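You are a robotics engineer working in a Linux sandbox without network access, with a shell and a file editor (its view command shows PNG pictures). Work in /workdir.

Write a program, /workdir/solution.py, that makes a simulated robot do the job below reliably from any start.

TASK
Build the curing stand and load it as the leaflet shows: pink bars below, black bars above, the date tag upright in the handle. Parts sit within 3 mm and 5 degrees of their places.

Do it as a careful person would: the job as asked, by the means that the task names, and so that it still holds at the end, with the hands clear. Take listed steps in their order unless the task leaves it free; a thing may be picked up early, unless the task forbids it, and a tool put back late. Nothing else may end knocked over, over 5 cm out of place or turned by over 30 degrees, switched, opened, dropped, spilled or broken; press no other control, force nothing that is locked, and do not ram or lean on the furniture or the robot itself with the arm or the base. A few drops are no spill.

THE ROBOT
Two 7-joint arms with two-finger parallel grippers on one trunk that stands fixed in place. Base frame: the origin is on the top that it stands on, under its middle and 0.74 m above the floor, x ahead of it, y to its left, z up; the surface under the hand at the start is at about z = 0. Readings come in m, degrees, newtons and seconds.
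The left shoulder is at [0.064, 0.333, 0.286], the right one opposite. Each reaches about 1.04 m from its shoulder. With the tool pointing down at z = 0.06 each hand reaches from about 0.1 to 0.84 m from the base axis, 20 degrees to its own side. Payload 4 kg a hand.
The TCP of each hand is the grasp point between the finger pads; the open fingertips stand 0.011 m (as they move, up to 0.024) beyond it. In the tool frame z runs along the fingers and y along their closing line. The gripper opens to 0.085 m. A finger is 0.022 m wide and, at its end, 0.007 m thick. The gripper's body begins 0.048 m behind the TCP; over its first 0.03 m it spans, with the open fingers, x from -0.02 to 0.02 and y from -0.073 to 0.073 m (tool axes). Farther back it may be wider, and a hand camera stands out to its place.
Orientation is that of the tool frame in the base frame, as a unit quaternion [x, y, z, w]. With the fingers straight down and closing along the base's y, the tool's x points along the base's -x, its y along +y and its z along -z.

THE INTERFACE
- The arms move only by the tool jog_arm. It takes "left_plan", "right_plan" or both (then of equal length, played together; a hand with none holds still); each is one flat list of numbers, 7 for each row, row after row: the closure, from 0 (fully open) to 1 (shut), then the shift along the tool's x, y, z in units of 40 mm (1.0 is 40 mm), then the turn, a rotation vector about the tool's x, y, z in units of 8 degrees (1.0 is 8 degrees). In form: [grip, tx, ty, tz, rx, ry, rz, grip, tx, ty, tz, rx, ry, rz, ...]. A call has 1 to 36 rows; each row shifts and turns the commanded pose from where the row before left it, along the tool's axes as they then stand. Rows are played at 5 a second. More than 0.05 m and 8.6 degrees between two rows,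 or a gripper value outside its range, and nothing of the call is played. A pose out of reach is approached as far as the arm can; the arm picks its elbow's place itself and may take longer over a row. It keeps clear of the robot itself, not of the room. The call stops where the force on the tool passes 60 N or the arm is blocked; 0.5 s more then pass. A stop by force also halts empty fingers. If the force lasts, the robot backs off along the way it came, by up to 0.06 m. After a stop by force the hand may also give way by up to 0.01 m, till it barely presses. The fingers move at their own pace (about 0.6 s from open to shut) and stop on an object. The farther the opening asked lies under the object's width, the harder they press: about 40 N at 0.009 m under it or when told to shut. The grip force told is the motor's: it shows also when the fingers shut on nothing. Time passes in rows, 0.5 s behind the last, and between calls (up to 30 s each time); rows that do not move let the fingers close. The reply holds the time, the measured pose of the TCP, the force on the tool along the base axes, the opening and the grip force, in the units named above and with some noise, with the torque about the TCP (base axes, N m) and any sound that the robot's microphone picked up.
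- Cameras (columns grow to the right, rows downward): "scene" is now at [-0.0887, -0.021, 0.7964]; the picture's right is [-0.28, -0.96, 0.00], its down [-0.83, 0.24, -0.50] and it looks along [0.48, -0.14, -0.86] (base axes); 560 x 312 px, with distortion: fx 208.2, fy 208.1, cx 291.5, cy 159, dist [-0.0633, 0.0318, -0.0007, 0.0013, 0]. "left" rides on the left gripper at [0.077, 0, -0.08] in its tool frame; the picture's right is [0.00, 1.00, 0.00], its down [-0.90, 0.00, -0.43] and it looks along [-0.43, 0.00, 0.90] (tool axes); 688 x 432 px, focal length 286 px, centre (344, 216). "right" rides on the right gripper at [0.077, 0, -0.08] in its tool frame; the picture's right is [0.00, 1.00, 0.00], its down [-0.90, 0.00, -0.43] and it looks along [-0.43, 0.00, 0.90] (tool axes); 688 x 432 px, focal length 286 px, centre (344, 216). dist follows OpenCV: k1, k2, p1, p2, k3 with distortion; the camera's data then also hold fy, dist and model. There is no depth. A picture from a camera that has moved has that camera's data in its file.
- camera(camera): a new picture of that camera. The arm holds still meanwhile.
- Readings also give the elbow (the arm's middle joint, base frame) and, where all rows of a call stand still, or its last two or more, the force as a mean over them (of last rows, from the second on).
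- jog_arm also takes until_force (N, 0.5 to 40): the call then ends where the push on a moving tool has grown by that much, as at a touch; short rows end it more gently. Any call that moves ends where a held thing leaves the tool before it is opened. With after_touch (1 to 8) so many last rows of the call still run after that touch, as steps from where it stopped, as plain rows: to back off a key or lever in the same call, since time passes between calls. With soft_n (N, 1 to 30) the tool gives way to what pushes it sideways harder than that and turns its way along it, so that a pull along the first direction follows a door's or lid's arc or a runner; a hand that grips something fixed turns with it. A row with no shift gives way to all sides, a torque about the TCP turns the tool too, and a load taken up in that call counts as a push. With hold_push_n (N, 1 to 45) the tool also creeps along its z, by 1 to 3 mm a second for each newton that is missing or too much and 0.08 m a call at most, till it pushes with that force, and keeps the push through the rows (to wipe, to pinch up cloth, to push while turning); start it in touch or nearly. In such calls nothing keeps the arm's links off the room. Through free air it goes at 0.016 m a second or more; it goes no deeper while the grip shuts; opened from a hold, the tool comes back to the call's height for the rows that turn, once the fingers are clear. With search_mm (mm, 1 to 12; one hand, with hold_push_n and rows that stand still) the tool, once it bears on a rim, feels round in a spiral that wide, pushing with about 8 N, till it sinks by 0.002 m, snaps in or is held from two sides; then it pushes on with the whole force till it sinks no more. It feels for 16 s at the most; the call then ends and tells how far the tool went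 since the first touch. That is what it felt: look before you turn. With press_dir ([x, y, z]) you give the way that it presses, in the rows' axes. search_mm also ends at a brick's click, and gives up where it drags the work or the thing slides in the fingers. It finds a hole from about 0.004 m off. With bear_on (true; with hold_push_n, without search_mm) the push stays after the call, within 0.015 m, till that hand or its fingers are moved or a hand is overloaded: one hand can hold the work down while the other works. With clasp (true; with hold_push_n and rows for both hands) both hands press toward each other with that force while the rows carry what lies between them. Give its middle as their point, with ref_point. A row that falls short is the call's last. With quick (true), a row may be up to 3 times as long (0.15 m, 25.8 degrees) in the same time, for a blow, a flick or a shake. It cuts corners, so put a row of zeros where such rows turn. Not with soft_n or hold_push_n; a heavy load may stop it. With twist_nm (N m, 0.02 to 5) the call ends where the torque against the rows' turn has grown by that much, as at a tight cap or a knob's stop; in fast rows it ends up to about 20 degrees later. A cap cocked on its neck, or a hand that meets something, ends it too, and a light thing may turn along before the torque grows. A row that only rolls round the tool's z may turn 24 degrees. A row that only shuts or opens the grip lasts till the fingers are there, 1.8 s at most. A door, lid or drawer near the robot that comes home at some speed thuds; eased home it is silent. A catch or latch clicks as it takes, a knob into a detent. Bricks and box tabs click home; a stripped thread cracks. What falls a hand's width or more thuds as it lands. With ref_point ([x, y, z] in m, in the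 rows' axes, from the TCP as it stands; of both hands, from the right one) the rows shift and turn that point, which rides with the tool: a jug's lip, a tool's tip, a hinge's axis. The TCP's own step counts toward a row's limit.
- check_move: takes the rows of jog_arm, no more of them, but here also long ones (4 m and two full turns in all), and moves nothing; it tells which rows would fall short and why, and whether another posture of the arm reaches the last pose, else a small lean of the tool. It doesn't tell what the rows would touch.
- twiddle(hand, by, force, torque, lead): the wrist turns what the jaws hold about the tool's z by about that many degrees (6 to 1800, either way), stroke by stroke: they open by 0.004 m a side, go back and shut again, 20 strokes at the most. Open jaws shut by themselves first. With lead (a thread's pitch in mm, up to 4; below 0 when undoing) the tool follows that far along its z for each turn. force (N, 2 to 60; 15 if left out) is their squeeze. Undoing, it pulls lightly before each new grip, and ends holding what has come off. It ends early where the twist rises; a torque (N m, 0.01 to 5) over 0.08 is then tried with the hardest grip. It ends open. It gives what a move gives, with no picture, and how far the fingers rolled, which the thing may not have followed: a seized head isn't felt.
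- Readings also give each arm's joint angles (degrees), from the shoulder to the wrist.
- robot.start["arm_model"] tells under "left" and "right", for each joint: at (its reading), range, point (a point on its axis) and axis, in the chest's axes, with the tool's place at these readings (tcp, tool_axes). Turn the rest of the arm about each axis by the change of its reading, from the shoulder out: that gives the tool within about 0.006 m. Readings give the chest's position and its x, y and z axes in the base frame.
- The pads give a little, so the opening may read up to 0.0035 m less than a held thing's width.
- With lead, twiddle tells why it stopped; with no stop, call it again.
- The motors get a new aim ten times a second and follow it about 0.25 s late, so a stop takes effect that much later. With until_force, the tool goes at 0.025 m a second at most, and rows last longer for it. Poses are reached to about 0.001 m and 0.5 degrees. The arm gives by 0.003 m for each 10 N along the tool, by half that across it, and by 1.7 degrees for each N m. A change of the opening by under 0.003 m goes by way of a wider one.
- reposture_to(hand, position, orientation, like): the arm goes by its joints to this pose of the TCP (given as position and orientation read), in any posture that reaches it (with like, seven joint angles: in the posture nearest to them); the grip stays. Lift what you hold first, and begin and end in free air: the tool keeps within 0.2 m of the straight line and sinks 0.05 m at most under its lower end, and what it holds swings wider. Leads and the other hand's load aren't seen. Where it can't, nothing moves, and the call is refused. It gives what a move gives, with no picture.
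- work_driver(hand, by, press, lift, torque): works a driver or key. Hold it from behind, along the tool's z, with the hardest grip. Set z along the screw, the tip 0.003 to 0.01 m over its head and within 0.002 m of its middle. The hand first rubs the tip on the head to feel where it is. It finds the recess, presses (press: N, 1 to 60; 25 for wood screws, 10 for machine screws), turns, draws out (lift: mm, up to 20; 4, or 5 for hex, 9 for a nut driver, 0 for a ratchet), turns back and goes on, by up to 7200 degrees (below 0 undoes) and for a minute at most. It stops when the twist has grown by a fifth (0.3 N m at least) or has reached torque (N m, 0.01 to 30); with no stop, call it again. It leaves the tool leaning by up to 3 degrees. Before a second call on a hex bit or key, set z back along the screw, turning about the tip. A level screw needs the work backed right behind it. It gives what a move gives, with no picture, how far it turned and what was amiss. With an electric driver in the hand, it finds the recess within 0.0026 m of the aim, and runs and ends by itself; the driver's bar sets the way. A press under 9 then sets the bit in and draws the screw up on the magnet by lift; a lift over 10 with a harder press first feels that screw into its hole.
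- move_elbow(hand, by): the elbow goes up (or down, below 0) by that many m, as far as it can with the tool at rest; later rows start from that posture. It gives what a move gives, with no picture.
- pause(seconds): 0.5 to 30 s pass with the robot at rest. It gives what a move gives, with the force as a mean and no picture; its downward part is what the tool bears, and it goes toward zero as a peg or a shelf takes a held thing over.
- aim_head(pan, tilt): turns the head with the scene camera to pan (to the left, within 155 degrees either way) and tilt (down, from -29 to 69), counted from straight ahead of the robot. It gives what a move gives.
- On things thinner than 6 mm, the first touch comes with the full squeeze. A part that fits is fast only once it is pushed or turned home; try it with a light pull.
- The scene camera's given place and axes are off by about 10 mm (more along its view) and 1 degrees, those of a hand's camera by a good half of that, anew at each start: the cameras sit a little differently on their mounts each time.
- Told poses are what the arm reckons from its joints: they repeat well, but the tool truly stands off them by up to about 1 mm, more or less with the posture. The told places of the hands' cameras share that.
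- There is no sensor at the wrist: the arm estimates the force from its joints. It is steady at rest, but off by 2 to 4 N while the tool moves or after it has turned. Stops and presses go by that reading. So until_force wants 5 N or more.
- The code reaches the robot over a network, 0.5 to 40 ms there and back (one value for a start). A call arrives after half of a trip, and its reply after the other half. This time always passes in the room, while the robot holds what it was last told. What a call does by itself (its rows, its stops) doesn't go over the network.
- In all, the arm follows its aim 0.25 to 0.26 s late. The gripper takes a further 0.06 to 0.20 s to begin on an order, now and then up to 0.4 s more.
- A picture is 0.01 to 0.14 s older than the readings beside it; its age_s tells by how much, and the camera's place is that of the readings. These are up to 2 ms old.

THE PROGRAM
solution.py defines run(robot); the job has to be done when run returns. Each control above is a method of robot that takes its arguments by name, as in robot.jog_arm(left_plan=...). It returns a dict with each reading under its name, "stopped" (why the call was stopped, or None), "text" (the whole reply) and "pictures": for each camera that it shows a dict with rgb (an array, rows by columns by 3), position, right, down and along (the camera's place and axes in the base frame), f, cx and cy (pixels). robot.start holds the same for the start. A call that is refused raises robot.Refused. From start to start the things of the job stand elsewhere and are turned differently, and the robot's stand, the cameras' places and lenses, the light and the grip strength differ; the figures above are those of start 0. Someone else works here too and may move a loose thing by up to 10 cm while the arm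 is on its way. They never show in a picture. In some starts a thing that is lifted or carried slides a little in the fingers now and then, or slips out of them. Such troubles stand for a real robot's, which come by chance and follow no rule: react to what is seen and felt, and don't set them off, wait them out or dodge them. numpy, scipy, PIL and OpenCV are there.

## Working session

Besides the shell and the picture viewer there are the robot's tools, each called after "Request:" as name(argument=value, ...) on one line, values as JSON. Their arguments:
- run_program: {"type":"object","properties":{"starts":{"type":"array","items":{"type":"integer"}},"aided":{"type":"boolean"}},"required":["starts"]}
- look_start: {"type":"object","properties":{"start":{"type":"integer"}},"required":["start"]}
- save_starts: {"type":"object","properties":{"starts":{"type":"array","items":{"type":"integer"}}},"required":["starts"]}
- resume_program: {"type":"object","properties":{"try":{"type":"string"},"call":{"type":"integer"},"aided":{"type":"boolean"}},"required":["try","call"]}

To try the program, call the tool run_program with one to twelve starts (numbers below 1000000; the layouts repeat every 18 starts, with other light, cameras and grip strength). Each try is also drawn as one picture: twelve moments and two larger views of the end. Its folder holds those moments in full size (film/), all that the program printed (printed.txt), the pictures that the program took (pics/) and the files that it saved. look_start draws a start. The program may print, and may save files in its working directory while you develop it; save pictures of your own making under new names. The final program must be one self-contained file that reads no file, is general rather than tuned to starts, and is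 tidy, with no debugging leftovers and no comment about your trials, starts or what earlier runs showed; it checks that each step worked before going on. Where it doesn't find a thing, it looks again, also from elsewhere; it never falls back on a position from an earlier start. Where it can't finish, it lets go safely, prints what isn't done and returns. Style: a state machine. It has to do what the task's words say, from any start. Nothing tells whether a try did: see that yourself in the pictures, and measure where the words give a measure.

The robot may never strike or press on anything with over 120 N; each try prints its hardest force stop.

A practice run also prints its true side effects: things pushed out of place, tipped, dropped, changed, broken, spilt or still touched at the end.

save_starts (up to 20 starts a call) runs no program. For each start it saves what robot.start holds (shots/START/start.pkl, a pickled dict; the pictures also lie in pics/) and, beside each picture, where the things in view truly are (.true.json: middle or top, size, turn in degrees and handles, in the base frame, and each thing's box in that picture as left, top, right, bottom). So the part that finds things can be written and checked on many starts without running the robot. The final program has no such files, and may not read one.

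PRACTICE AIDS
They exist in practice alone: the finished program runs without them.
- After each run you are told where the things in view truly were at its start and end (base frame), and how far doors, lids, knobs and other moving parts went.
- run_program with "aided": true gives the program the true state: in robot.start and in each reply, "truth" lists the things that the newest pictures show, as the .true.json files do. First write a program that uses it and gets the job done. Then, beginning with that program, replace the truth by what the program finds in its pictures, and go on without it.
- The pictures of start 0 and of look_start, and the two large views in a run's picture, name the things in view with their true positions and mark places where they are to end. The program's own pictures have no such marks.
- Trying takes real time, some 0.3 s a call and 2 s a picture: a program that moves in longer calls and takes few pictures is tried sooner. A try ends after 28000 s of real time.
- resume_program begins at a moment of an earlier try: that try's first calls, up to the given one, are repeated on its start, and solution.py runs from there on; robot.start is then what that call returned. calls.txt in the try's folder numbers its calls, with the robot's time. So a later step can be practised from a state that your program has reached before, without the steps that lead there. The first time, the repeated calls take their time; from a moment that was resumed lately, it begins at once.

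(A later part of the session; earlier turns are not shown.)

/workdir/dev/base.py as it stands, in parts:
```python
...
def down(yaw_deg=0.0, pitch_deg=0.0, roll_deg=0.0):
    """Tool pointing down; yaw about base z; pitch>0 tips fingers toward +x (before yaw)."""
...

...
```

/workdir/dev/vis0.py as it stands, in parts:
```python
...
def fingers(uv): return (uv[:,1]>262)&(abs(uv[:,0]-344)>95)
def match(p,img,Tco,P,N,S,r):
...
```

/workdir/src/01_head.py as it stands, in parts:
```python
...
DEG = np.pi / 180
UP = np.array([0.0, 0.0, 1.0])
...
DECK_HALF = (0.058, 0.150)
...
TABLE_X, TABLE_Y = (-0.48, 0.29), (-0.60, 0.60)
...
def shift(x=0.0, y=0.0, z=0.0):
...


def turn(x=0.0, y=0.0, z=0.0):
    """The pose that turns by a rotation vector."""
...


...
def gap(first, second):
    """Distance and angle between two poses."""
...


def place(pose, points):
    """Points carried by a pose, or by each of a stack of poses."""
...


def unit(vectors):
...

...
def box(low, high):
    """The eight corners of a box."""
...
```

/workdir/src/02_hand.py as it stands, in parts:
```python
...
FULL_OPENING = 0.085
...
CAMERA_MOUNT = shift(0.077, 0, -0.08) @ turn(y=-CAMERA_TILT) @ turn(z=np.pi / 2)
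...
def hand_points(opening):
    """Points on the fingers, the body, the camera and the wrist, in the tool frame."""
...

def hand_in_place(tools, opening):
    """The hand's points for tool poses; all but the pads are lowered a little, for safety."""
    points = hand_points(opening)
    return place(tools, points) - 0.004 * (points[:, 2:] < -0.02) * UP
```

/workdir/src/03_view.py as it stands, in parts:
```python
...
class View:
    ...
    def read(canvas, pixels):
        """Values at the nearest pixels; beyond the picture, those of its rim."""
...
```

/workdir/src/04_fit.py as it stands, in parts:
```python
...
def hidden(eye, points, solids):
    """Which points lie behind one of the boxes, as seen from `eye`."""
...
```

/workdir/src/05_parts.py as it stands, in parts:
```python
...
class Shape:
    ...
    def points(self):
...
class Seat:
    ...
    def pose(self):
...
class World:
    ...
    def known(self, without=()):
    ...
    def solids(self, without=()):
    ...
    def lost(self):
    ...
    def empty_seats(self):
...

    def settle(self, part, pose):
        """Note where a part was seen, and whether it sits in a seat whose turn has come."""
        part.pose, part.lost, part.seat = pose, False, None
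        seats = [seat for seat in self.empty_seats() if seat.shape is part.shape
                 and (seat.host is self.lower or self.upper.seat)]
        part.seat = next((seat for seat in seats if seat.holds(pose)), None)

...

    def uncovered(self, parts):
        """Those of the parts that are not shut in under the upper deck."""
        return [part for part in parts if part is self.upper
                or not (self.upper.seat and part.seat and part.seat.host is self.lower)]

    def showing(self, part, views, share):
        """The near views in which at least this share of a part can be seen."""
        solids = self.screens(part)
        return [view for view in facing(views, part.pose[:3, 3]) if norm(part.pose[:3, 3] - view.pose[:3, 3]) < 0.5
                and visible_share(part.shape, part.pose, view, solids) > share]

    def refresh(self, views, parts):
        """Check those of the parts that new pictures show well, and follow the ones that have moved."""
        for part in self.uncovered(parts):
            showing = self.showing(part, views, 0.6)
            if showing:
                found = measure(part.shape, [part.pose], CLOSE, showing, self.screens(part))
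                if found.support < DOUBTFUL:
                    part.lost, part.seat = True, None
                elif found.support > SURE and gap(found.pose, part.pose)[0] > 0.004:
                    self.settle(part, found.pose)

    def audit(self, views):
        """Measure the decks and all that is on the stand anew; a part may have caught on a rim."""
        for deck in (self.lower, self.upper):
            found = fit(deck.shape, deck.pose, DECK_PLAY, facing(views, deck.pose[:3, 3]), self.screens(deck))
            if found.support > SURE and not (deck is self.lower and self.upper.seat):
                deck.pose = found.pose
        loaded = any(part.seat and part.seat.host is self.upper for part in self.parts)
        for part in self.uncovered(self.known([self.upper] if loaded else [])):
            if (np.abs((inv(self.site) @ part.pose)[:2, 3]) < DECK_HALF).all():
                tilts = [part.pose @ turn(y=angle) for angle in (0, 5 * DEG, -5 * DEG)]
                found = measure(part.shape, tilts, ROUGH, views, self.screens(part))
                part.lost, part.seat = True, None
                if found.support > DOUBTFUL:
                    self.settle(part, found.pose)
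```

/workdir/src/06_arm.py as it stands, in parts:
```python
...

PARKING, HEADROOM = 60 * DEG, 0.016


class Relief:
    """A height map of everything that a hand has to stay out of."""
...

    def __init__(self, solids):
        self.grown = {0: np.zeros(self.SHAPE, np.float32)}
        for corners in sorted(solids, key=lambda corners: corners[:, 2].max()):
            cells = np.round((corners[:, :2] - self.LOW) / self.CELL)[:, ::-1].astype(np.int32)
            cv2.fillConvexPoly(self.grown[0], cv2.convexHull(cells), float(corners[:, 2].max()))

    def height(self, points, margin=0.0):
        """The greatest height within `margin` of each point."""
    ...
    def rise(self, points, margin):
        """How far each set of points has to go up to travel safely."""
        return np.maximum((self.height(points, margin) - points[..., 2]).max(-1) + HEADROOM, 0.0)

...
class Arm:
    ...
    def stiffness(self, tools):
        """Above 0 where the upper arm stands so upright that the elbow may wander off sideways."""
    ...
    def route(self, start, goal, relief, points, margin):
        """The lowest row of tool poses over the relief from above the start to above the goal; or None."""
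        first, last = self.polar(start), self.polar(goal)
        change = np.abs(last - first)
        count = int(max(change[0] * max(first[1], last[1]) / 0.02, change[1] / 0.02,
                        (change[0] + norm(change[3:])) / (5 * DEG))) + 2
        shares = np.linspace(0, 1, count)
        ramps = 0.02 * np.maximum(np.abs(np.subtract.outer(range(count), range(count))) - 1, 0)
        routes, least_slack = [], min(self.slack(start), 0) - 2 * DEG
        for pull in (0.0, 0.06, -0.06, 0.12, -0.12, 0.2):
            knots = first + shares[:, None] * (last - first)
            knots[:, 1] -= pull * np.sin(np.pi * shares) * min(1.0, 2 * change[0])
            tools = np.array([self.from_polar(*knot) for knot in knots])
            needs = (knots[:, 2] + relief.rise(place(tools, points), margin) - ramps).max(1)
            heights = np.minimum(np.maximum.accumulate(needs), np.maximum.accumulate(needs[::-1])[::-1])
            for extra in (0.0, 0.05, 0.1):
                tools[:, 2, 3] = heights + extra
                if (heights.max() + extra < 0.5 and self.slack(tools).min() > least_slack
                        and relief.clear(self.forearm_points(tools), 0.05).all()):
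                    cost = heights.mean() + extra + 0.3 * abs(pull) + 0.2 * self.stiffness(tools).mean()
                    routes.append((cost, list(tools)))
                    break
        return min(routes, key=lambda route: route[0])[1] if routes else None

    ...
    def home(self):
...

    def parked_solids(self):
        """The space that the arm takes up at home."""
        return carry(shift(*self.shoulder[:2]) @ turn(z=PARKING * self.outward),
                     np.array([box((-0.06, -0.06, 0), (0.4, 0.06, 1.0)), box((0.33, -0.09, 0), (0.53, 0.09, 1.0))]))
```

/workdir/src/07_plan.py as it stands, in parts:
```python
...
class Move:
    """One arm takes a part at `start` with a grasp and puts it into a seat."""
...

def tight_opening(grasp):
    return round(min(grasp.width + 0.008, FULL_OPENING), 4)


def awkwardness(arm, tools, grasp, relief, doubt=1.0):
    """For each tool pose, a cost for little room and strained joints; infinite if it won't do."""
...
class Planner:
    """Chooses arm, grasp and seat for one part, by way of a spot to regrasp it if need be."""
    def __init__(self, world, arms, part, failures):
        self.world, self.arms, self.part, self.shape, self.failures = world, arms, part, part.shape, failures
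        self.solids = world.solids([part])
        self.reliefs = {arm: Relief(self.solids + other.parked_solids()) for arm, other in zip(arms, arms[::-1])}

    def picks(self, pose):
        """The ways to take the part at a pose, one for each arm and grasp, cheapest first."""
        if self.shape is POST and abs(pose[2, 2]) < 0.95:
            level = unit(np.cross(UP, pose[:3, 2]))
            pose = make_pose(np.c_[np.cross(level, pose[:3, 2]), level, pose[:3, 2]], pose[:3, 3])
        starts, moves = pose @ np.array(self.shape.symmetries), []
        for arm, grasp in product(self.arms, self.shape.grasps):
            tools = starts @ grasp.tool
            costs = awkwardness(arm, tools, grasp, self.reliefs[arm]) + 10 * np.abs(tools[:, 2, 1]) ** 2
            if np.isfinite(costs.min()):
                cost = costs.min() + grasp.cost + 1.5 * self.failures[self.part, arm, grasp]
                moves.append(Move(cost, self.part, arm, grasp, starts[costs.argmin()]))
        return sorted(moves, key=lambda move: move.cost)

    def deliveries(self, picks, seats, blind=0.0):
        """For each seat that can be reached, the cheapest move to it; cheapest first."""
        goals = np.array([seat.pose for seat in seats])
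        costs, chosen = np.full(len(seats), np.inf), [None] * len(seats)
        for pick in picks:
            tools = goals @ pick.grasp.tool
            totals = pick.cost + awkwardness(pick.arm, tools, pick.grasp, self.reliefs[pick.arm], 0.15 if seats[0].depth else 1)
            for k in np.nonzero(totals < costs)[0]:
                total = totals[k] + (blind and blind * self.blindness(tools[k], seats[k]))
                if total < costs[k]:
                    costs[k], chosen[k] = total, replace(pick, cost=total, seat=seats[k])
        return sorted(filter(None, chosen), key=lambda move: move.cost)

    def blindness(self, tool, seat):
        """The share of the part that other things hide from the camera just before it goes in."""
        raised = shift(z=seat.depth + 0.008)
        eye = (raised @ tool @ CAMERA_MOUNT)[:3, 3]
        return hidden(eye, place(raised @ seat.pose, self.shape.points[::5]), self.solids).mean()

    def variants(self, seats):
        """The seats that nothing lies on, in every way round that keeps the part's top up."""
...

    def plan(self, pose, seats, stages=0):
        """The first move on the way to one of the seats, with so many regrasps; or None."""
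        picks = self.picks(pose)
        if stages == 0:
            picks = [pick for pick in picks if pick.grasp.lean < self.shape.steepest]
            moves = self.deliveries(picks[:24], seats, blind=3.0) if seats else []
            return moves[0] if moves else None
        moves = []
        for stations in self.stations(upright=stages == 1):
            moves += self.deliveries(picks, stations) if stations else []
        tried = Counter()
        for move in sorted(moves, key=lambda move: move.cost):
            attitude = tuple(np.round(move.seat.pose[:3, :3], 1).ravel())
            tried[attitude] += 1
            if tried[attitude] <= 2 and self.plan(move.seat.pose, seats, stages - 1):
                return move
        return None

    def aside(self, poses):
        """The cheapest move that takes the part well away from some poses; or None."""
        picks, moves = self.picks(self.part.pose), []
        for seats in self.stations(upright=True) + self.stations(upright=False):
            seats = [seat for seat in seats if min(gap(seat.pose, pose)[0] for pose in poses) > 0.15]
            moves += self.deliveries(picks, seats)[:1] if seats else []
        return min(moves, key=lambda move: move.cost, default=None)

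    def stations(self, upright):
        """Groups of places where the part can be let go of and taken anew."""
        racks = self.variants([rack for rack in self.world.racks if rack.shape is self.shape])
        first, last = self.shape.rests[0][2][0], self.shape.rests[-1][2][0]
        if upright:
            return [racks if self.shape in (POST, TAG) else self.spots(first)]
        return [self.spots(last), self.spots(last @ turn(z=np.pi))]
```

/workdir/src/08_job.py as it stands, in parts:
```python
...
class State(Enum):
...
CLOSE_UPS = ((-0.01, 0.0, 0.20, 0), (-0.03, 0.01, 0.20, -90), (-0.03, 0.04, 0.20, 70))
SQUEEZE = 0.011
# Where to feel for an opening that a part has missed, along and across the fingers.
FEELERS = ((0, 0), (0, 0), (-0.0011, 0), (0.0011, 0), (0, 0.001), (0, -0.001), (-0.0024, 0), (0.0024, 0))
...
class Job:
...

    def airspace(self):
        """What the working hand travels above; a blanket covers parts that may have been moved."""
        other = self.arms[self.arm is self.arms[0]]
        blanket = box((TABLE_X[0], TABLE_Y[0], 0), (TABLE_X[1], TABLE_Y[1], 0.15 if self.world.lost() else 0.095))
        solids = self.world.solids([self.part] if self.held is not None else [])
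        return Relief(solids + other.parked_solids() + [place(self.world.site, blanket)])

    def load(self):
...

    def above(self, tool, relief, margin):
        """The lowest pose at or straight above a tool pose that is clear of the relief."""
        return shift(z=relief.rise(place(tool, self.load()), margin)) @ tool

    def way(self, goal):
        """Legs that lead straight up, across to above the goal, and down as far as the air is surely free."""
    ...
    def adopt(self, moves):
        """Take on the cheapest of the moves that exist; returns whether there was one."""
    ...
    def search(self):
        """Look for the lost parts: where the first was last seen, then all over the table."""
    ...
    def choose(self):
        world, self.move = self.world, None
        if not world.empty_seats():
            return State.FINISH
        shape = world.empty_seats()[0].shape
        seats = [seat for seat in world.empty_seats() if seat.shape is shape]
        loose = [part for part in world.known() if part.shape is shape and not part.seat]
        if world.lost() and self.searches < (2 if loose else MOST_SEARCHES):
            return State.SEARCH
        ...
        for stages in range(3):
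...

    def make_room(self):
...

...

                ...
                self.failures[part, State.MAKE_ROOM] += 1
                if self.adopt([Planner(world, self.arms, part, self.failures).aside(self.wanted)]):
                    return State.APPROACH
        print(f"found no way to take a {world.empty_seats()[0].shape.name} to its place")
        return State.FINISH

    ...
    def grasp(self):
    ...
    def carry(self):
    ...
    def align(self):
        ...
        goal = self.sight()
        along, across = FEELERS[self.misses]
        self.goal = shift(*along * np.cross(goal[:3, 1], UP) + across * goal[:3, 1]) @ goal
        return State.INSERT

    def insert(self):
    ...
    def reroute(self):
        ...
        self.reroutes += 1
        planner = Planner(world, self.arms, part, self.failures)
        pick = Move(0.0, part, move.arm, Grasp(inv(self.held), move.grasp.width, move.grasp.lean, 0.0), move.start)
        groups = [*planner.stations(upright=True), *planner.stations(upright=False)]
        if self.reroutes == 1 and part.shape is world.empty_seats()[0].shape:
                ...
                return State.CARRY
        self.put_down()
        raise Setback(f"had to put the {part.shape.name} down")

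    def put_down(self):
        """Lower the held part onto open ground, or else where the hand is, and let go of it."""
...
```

View /workdir/pics/m.png

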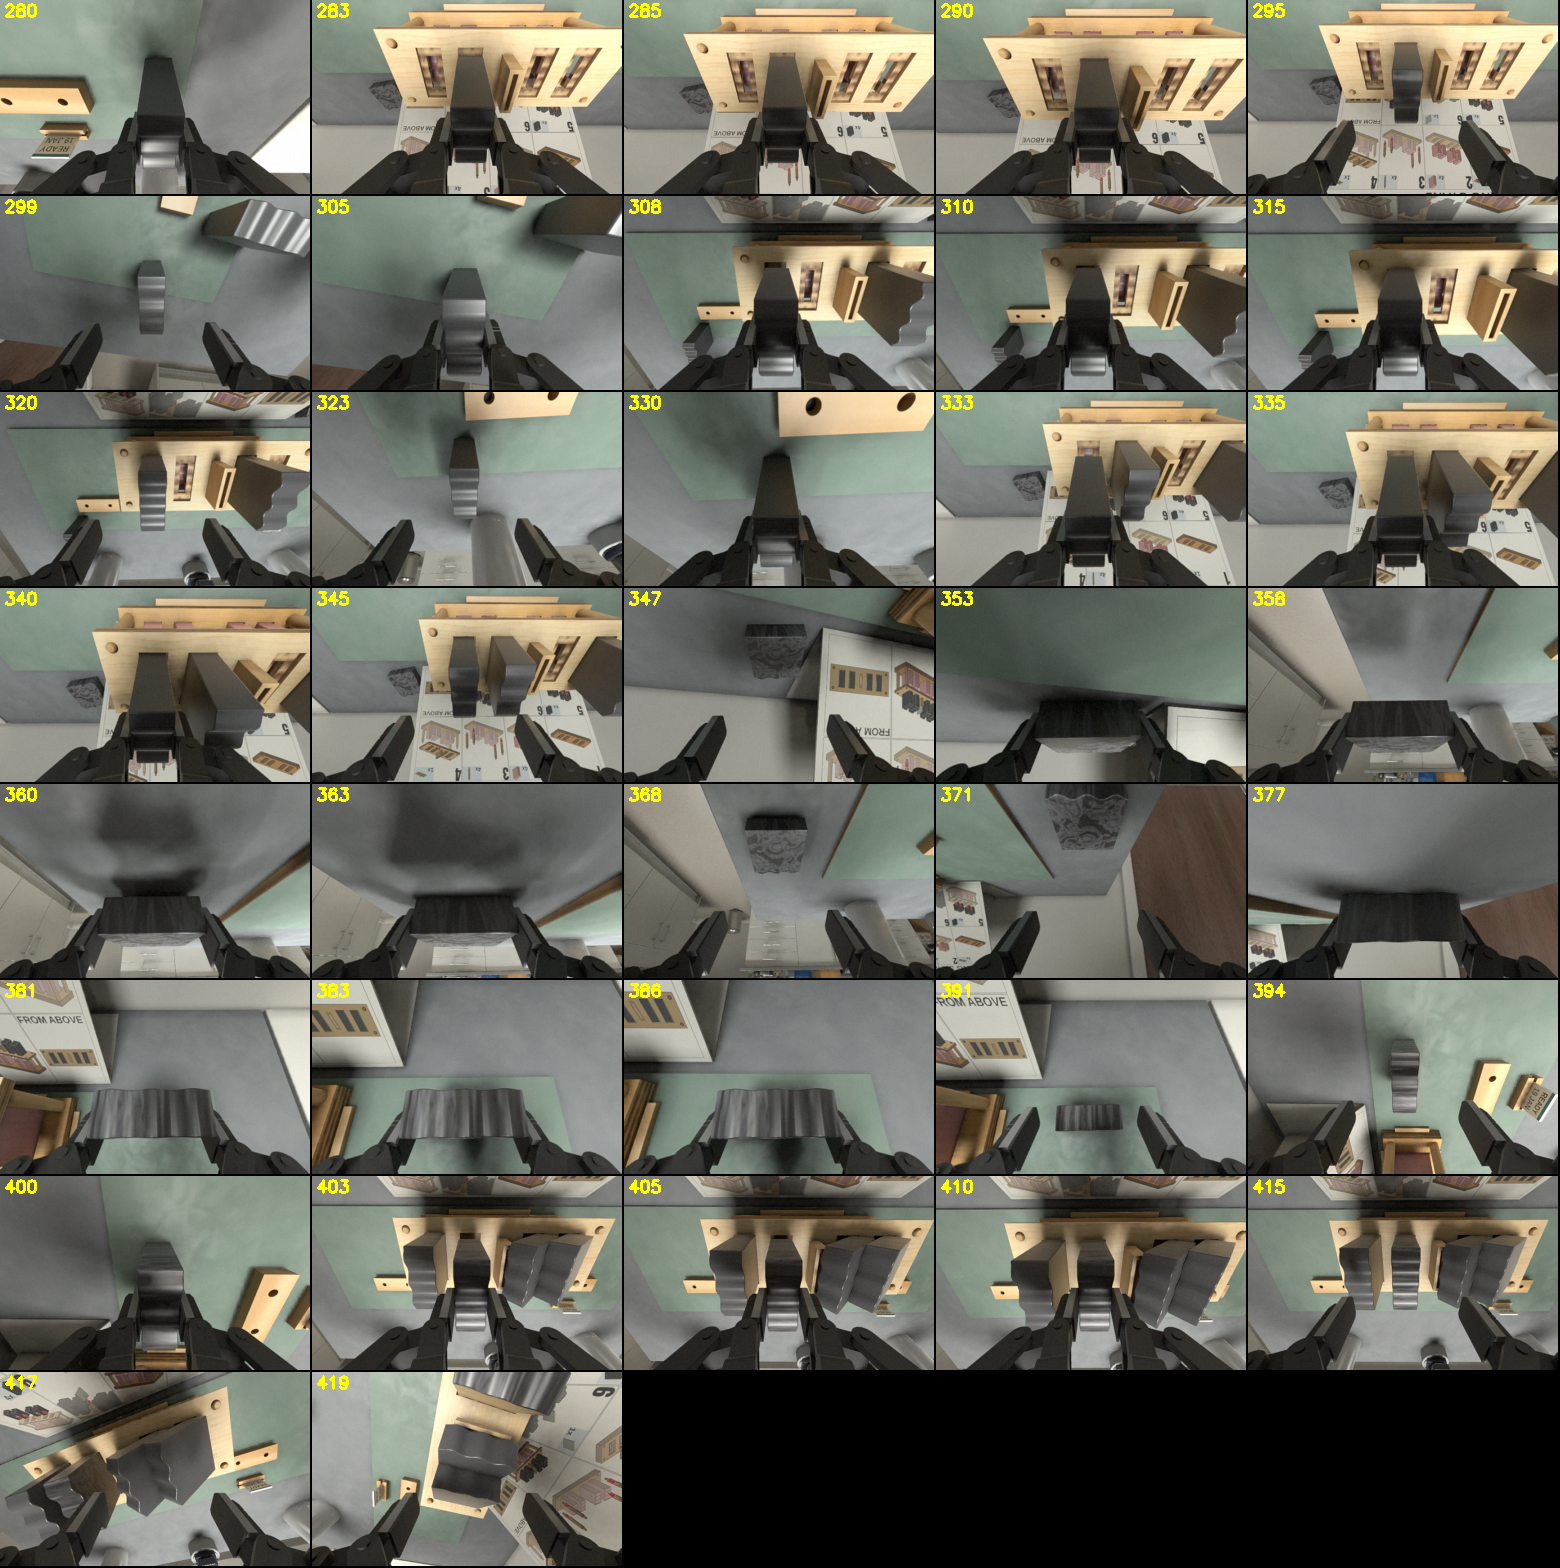

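```bash
cd /workdir && cat > dev/t_bias.py <<'E'
import re,glob,sys,numpy as np
np.set_printoptions(precision=2,suppress=True)
D={}
for f in [g for a in sys.argv[1:] for g in glob.glob('/workdir/runs/%s*/log.txt'%a)]:
    state='';P=[]
    for l in open(f):
        if l[0]!=' ':
            state=l.split()[0];P=[]
        m=re.match(r'  -> (\w+ ?[a-z]*) \d+ (\w+) .*depth (\d+)',l)
        if m: name,side,depth=m[1],m[2],int(m[3])
        m=re.search(r'jog_arm .* p=\[(.*?)\]',l)
        if m and state=='INSERT': P.append(np.array(m[1].split(),float));stop='STOP' in l
        m=re.match(r'  left \[(.*?)\]',l)
        if m and depth and len(P)==4:
            left=np.array(m[1].split(),float);sh=np.array([0,333 if side=='left' else -333])
            r=P[-1][:2]-sh;r/=np.linalg.norm(r);R=np.array([r,[-r[1],r[0]]])
            D.setdefault((name.split()[0],side,stop),[]).append(np.r_[R@(P[-1]-P[-2])[:2],R@left[:2],left[:2]])
for k in sorted(D): print(k,len(D[k]),'step rad/tan, left rad/tan, left xy',np.mean(D[k],0),np.std(D[k],0))
E
python3 dev/t_bias.py 020 022; grep -B8 -A6 -m1 "finds no way" runs/022_start27/log.txt | grep -v "fit\|err" | cut -c1-170
```

```text
('black', 'left', False) 7 step rad/tan, left rad/tan, left xy [ 0.1   0.24  0.55  0.12  0.5  -0.22] [0.33 0.49 0.26 0.39 0.32 0.36]
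('black', 'left', True) 17 step rad/tan, left rad/tan, left xy [ 0.36 -0.12  0.6   0.24  0.63 -0.12] [0.32 0.46 0.53 0.33 0.56 0.31]
('black', 'right', False) 8 step rad/tan, left rad/tan, left xy [0.51 0.19 0.54 0.05 0.39 0.38] [0.5  0.63 0.23 0.21 0.22 0.22]
('black', 'right', True) 12 step rad/tan, left rad/tan, left xy [ 0.61 -0.04  0.65  0.03  0.56  0.33] [0.57 0.47 0.35 0.29 0.4  0.22]
('date', 'left', False) 5 step rad/tan, left rad/tan, left xy [ 0.01  0.12 -0.06  0.05 -0.06  0.08] [0.56 0.43 0.48 0.45 0.32 0.57]
('date', 'left', True) 4 step rad/tan, left rad/tan, left xy [ 0.33 -0.08  0.03  0.31  0.22  0.21] [0.41 0.26 0.21 0.48 0.38 0.36]
('date', 'right', True) 2 step rad/tan, left rad/tan, left xy [-0.22 -0.35 -0.21 -0.83  0.26 -0.81] [0.1  0.18 0.01 0.31 0.21 0.25]
('pink', 'left', False) 4 step rad/tan, left rad/tan, left xy [ 0.74 -0.44  0.96 -0.36  0.4  -0.96] [0.33 0.39 0.43 0.28 0.29 0.38]
('pink', 'left', True) 27 step rad/tan, left rad/tan, left xy [ 0.36 -0.11  0.48 -0.16  0.29 -0.39] [0.48 0.48 0.39 0.39 0.4  0.41]
('pink', 'right', False) 3 step rad/tan, left rad/tan, left xy [0.95 0.31 0.88 0.18 0.53 0.72] [0.09 0.3  0.14 0.1  0.14 0.06]
('pink', 'right', True) 13 step rad/tan, left rad/tan, left xy [0.44 0.34 0.62 0.08 0.47 0.41] [0.43 0.23 0.35 0.23 0.31 0.28]
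('post', 'left', False) 15 step rad/tan, left rad/tan, left xy [ 0.12 -0.23  0.33 -0.09  0.29 -0.25] [0.5  0.47 0.2  0.48 0.38 0.32]
('post', 'left', True) 8 step rad/tan, left rad/tan, left xy [ 0.1   0.01  0.22  0.06  0.23 -0.03] [0.46 0.53 0.18 0.41 0.27 0.36]
('post', 'right', False) 14 step rad/tan, left rad/tan, left xy [ 0.22  0.22  0.2  -0.01  0.16  0.1 ] [0.54 0.57 0.33 0.49 0.31 0.5 ]
('post', 'right', True) 7 step rad/tan, left rad/tan, left xy [ 0.3  -0.02  0.01 -0.07  0.04 -0.08] [0.39 0.43 0.4  0.25 0.38 0.27]
('upper', 'left', False) 1 step rad/tan, left rad/tan, left xy [ 0.24 -0.33  0.51 -0.26  0.13 -0.56] [0. 0. 0. 0. 0. 0.]
('upper', 'left', True) 2 step rad/tan, left rad/tan, left xy [ 0.33  0.12  0.53 -0.2   0.27 -0.53] [0.2  0.45 0.18 0.43 0.4  0.18]
('upper', 'right', False) 8 step rad/tan, left rad/tan, left xy [0.71 0.1  0.76 0.2  0.45 0.66] [0.49 0.44 0.37 0.23 0.25 0.34]
   #117 221s jog_arm r rows=3  p=[ 591.6 -483.1   25.8] F=[ 1. -0.  0.] w=74.9 g=40 J=[-10  51  10  84 -10  46 -29]
   #118 look right
   #119 223s jog_arm r rows=6  p=[ 591.9 -482.6   56.6] F=[ 1. -1.  0.] w=74.9 g=40 J=[-10  48  10  82 -10  50 -29]
CARRY (#119)
  !! Setback('the right arm finds no way')
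RECOVER (#119)
   #120 225s jog_arm r rows=7  p=[ 591.6 -482.7  136.4] F=[ 1.  0. -2.] w=74.9 g=41 J=[-10  42  11  78  -8  61 -30]
REROUTE (#120)
CARRY (#120)
  !! Setback('the right arm finds no way')
RECOVER (#120)
```

```bash
cd /workdir && cat > dev/ed.py <<'E'
def sub(f,a,b):
    f='/workdir/'+f;s=open(f).read(); assert s.count(a)==1,(f,a,s.count(a)); open(f,'w').write(s.replace(a,b))
def between(f,a,b,new):
    f='/workdir/'+f;s=open(f).read(); assert s.count(a)==1,(f,a,s.count(a)); i=s.index(a); j=s.index(b,i+1) if b else len(s); open(f,'w').write(s[:i]+new+s[j:])
E
cd dev && python3 - <<'E'
from ed import *
# --- hand loads
sub('src/02_hand.py','''def hand_in_place(''','''def empty_hand():
    """Points on a hand that may open and shut on its way."""
    shut = hand_points(0.012)
    return np.vstack([hand_points(FULL_OPENING), shut[shut[:, 2] > -0.02]])


def full_hand(shape, width, held):
    """Points on a hand and on the part that it holds at a pose in the tool frame."""
    return np.vstack([hand_points(width), place(held, shape.points)])


def hand_in_place(''')
# --- relief
sub('src/06_arm.py',"PARKING, HEADROOM = 60 * DEG, 0.016\n","PARKING = 60 * DEG\n# Room to leave under a hand that travels, and on top of that for a part that may slide in the fingers.\nHEADROOM, SLIDE_ROOM = 0.016, 0.030\n")
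sub('src/06_arm.py','''    def __init__(self, solids):
        self.grown = {0: np.zeros(self.SHAPE, np.float32)}
''','''    def __init__(self, solids, headroom=HEADROOM):
        self.headroom, self.grown = headroom, {0: np.zeros(self.SHAPE, np.float32)}
''')
sub('src/06_arm.py',".max(-1) + HEADROOM, 0.0)",".max(-1) + self.headroom, 0.0)")
sub('src/06_arm.py','''        """The lowest row of tool poses over the relief from above the start to above the goal; or None."""''',
'''        """Tool poses from above the start to above the goal, low and round tall things; or None."""''')
sub('src/06_arm.py','''                    cost = heights.mean() + extra + 0.3 * abs(pull) + 0.2 * self.stiffness(tools).mean()
''','''                    over_tall = relief.height(tools[:, :3, 3], 0.04) > 0.105
                    cost = heights.mean() + extra + 0.3 * abs(pull) + 0.2 * self.stiffness(tools).mean() + 0.02 * over_tall.sum()
''')
between('src/06_arm.py','    def parked_solids(self):',None,'''    def partner_solids(self):
        """The space that the other arm takes up at home."""
        return carry(shift(self.shoulder[0], -self.shoulder[1]) @ turn(z=-PARKING * self.outward),
                     np.array([box((-0.06, -0.06, 0), (0.4, 0.06, 1.0)), box((0.33, -0.09, 0), (0.53, 0.09, 1.0))]))

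    def airspace(self, world, carried=None):
        """What the hand travels above; a blanket covers parts that may have been moved."""
        blanket = box((TABLE_X[0], TABLE_Y[0], 0), (TABLE_X[1], TABLE_Y[1], 0.15 if world.lost() else 0.095))
        return Relief([*world.solids([carried]), *self.partner_solids(), place(world.site, blanket)],
                      HEADROOM + SLIDE_ROOM * (carried is not None))


''')
# --- planner
sub('src/07_plan.py','''        self.reliefs = {arm: Relief(self.solids + other.parked_solids()) for arm, other in zip(arms, arms[::-1])}
''','''        self.reliefs = {arm: Relief(self.solids + arm.partner_solids()) for arm in arms}
        self.airspaces = {arm: (arm.airspace(world), arm.airspace(world, part)) for arm in arms}
''')
between('src/07_plan.py','    def deliveries(self','    def blindness(self','''    def deliveries(self, picks, seats):
        """The moves from the picks to the seats that the hand has room for, cheapest first."""
        goals, moves = np.array([seat.pose for seat in seats]), []
        for pick in picks if seats else ():
            costs = awkwardness(pick.arm, goals @ pick.grasp.tool, pick.grasp, self.reliefs[pick.arm],
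                                0.15 if seats[0].depth else 1.0)
            moves += [replace(pick, cost=pick.cost + costs[k], seat=seats[k]) for k in np.nonzero(np.isfinite(costs))[0]]
        return cheapest_first(moves)

    def passable(self, move):
        """Whether the arm has a way to the part, and with the part to the seat."""
        arm, tool, (empty, laden) = move.arm, move.grasp.tool, self.airspaces[move.arm]
        load = full_hand(self.shape, move.grasp.width, inv(tool))
        return bool(arm.route(move.start @ tool, move.seat.pose @ tool, laden, load, 0.004)
                    and arm.route(arm.aim, move.start @ tool, empty, empty_hand(), 0.004))

    def first_passable(self, moves):
        return next(filter(self.passable, moves[:40]), None)

''')
sub('src/07_plan.py','''    def blindness(self, tool, seat):
        """The share of the part that other things hide from the camera just before it goes in."""
        raised = shift(z=seat.depth + 0.008)
        eye = (raised @ tool @ CAMERA_MOUNT)[:3, 3]
        return hidden(eye, place(raised @ seat.pose, self.shape.points[::5]), self.solids).mean()
''','''    def blindness(self, move):
        """The share of the part that other things hide from the camera just before it goes in."""
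        raised = shift(z=move.seat.depth + 0.008) @ move.seat.pose
        eye = (raised @ move.grasp.tool @ CAMERA_MOUNT)[:3, 3]
        return hidden(eye, place(raised, self.shape.points[::5]), self.solids).mean()
''')
between('src/07_plan.py','    def plan(self','    def stations(self','''    def plan(self, pose, seats, stages=0):
        """The first move on the way to one of the seats, with so many regrasps; or None."""
        picks = self.picks(pose)
        if stages == 0:
            moves = self.deliveries([pick for pick in picks if pick.grasp.lean < self.shape.steepest][:24], seats)
            return self.first_passable(cheapest_first(
                replace(move, cost=move.cost + 3 * self.blindness(move)) for move in moves[:60]))
        moves = cheapest_first(move for stations in self.stations(upright=stages == 1)
                               for move in self.deliveries(picks, stations))
        tried, plans = Counter(), []
        for move in moves:
            attitude = tuple(np.round(move.seat.pose[:3, :3], 1).ravel())
            if len(plans) < 4 and tried[attitude] < 2 and not tried[move.seat] and not tried[attitude, move.arm, move.grasp]:
                tried[attitude, move.arm, move.grasp] += 1
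                if self.passable(move):
                    tried.update([attitude, move.seat])
                    onward = self.plan(move.seat.pose, seats, stages - 1)
                    plans += [replace(move, cost=move.cost + onward.cost)] if onward else []
        return cheapest_first(plans)[0] if plans else None

    def aside(self, picks, poses, distance):
        """The cheapest move that sets the part down at a distance from some poses; or None."""
        for seats in self.stations(upright=True) + self.stations(upright=False):
            seats = [seat for seat in seats if all(gap(seat.pose, pose)[0] > distance for pose in poses)]
            move = self.first_passable(self.deliveries(picks, seats))
            if move:
                return move
        return None

''')
sub('src/07_plan.py',"        return sorted(moves, key=lambda move: move.cost)\n\n    def deliveries","        return cheapest_first(moves)\n\n    def deliveries")
sub('src/07_plan.py','''def tight_opening(grasp):''','''def cheapest_first(moves):
    return sorted(filter(None, moves), key=lambda move: move.cost)


def tight_opening(grasp):''')
# --- job
between('src/08_job.py','    def airspace(self):','    def above(self','''    def airspace(self):
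        return self.arm.airspace(self.world, None if self.held is None else self.part)

    def load(self):
        return empty_hand() if self.held is None else full_hand(self.part.shape, self.move.grasp.width, self.held)

''')
sub('src/08_job.py','''                if self.adopt([Planner(world, self.arms, part, self.failures).aside(self.wanted)]):
''','''                planner = Planner(world, self.arms, part, self.failures)
                if self.adopt([planner.aside(planner.picks(part.pose), self.wanted, 0.15)]):
''')
between('src/08_job.py',"        pick = Move(0.0, part","        self.put_down()\n        raise",'''        grasp = replace(move.grasp, tool=inv(self.held))
        picks, seats = [replace(move, grasp=grasp, start=move.arm.aim @ self.held)], world.next_seats()
        if self.reroutes == 1 and part.shape is seats[0].shape and grasp.lean < part.shape.steepest:
            others = [seat for seat in planner.variants(seats) if gap(seat.pose, move.seat.pose)[0] > 0.03]
            self.move = planner.first_passable(planner.deliveries(picks, others)) or move
        if self.move is move and self.reroutes < 4:
            self.move = planner.aside(picks, [move.seat.pose], 0.03) or move
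        if self.move is not move:
            return State.CARRY
''')
sub('src/08_job.py','''        if not world.empty_seats():
            return State.FINISH
        shape = world.empty_seats()[0].shape
        seats = [seat for seat in world.empty_seats() if seat.shape is shape]
        loose = [part for part in world.known() if part.shape is shape and not part.seat]
''','''        seats = world.next_seats()
        if not seats:
            return State.FINISH
        loose = [part for part in world.known() if part.shape is seats[0].shape and not part.seat]
''')
sub('src/08_job.py',"{world.empty_seats()[0].shape.name}","{world.next_seats()[0].shape.name}")
sub('src/08_job.py','''        along, across = FEELERS[self.misses]
        self.goal = shift(*along * np.cross(goal[:3, 1], UP) + across * goal[:3, 1]) @ goal
''','''        along, across = FEELERS[self.misses]
        inward = unit((arm.shoulder - goal[:3, 3]) * (1, 1, 0))
        self.goal = shift(*along * np.cross(goal[:3, 1], UP) + across * goal[:3, 1] + SPLAY * inward) @ goal
''')
sub('src/08_job.py',"SQUEEZE = 0.011\n","# How far under a part's width the fingers are told to close, and how far an arm gives outward as it pushes down.\nSQUEEZE, SPLAY = 0.011, 0.0004\n")
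# --- world
sub('src/05_parts.py','''    def settle(self, part, pose):''','''    def next_seats(self):
        """The empty seats of the step that is due."""
        return [seat for seat in self.empty_seats() if seat.shape is self.empty_seats()[0].shape]

    def settle(self, part, pose):''')
between('src/05_parts.py','    def uncovered(self','    def showing(self','''    def on_stand(self, part):
        return (np.abs((inv(self.site) @ part.pose)[:2, 3]) < DECK_HALF).all()

    def uncovered(self, parts):
        """Those of the parts that are not shut in under the upper deck, nor that deck under its load."""
        loaded = any(self.on_stand(part) and part.pose[2, 3] > self.upper.pose[2, 3] for part in self.parts)
        return [part for part in parts if not (self.upper.seat and part.seat and part.seat.host is self.lower)
                or (part is self.upper and not loaded)]

''')
sub('src/05_parts.py','''        loaded = any(part.seat and part.seat.host is self.upper for part in self.parts)
        for part in self.uncovered(self.known([self.upper] if loaded else [])):
            if (np.abs((inv(self.site) @ part.pose)[:2, 3]) < DECK_HALF).all():
''','''        for part in self.uncovered(self.known()):
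            if self.on_stand(part):
''')
sub('src/05_parts.py','''        for part in self.uncovered(parts):
            showing = self.showing(part, views, 0.6)
            if showing:
''','''        for part in self.uncovered(parts):
            showing = self.showing(part, views, 0.6)
            if showing and not (part is self.upper and part.seat):
''')
E
grep -n "parked_solids" ../src/*.py *.py; python3 t_plan.py | awk '{o=$1" "$2" "$3; for(i=4;i<=NF;i++) if ($i ~ /\*|FAIL/ || $i ~ /[LR][3-9]\./ || $i ~ /[LR][0-9][0-9]\./) o=o" "$i; print o}'
```

```text
Still running in the background as job /tmp/bash_jobs.1000/303cd8b39c74 (pid 5460).
```

```bash
cd /workdir; J=/tmp/bash_jobs.1000/303cd8b39c74; cat $J/rc; echo ---; tail -50 $J/stdout; echo ---; tail -20 $J/stderr; wc -l src/*.py; ps aux | grep python | head
```

```text
---
---
  144 src/01_head.py
   59 src/02_hand.py
  150 src/03_view.py
  207 src/04_fit.py
  381 src/05_parts.py
  267 src/06_arm.py
  150 src/07_plan.py
  413 src/08_job.py
 1771 total
agent     5492  0.0  0.0   4320  2592 ?        S    10:30   0:00 grep pythoncat: /tmp/bash_jobs.1000/303cd8b39c74/rc: No such file or directory
```

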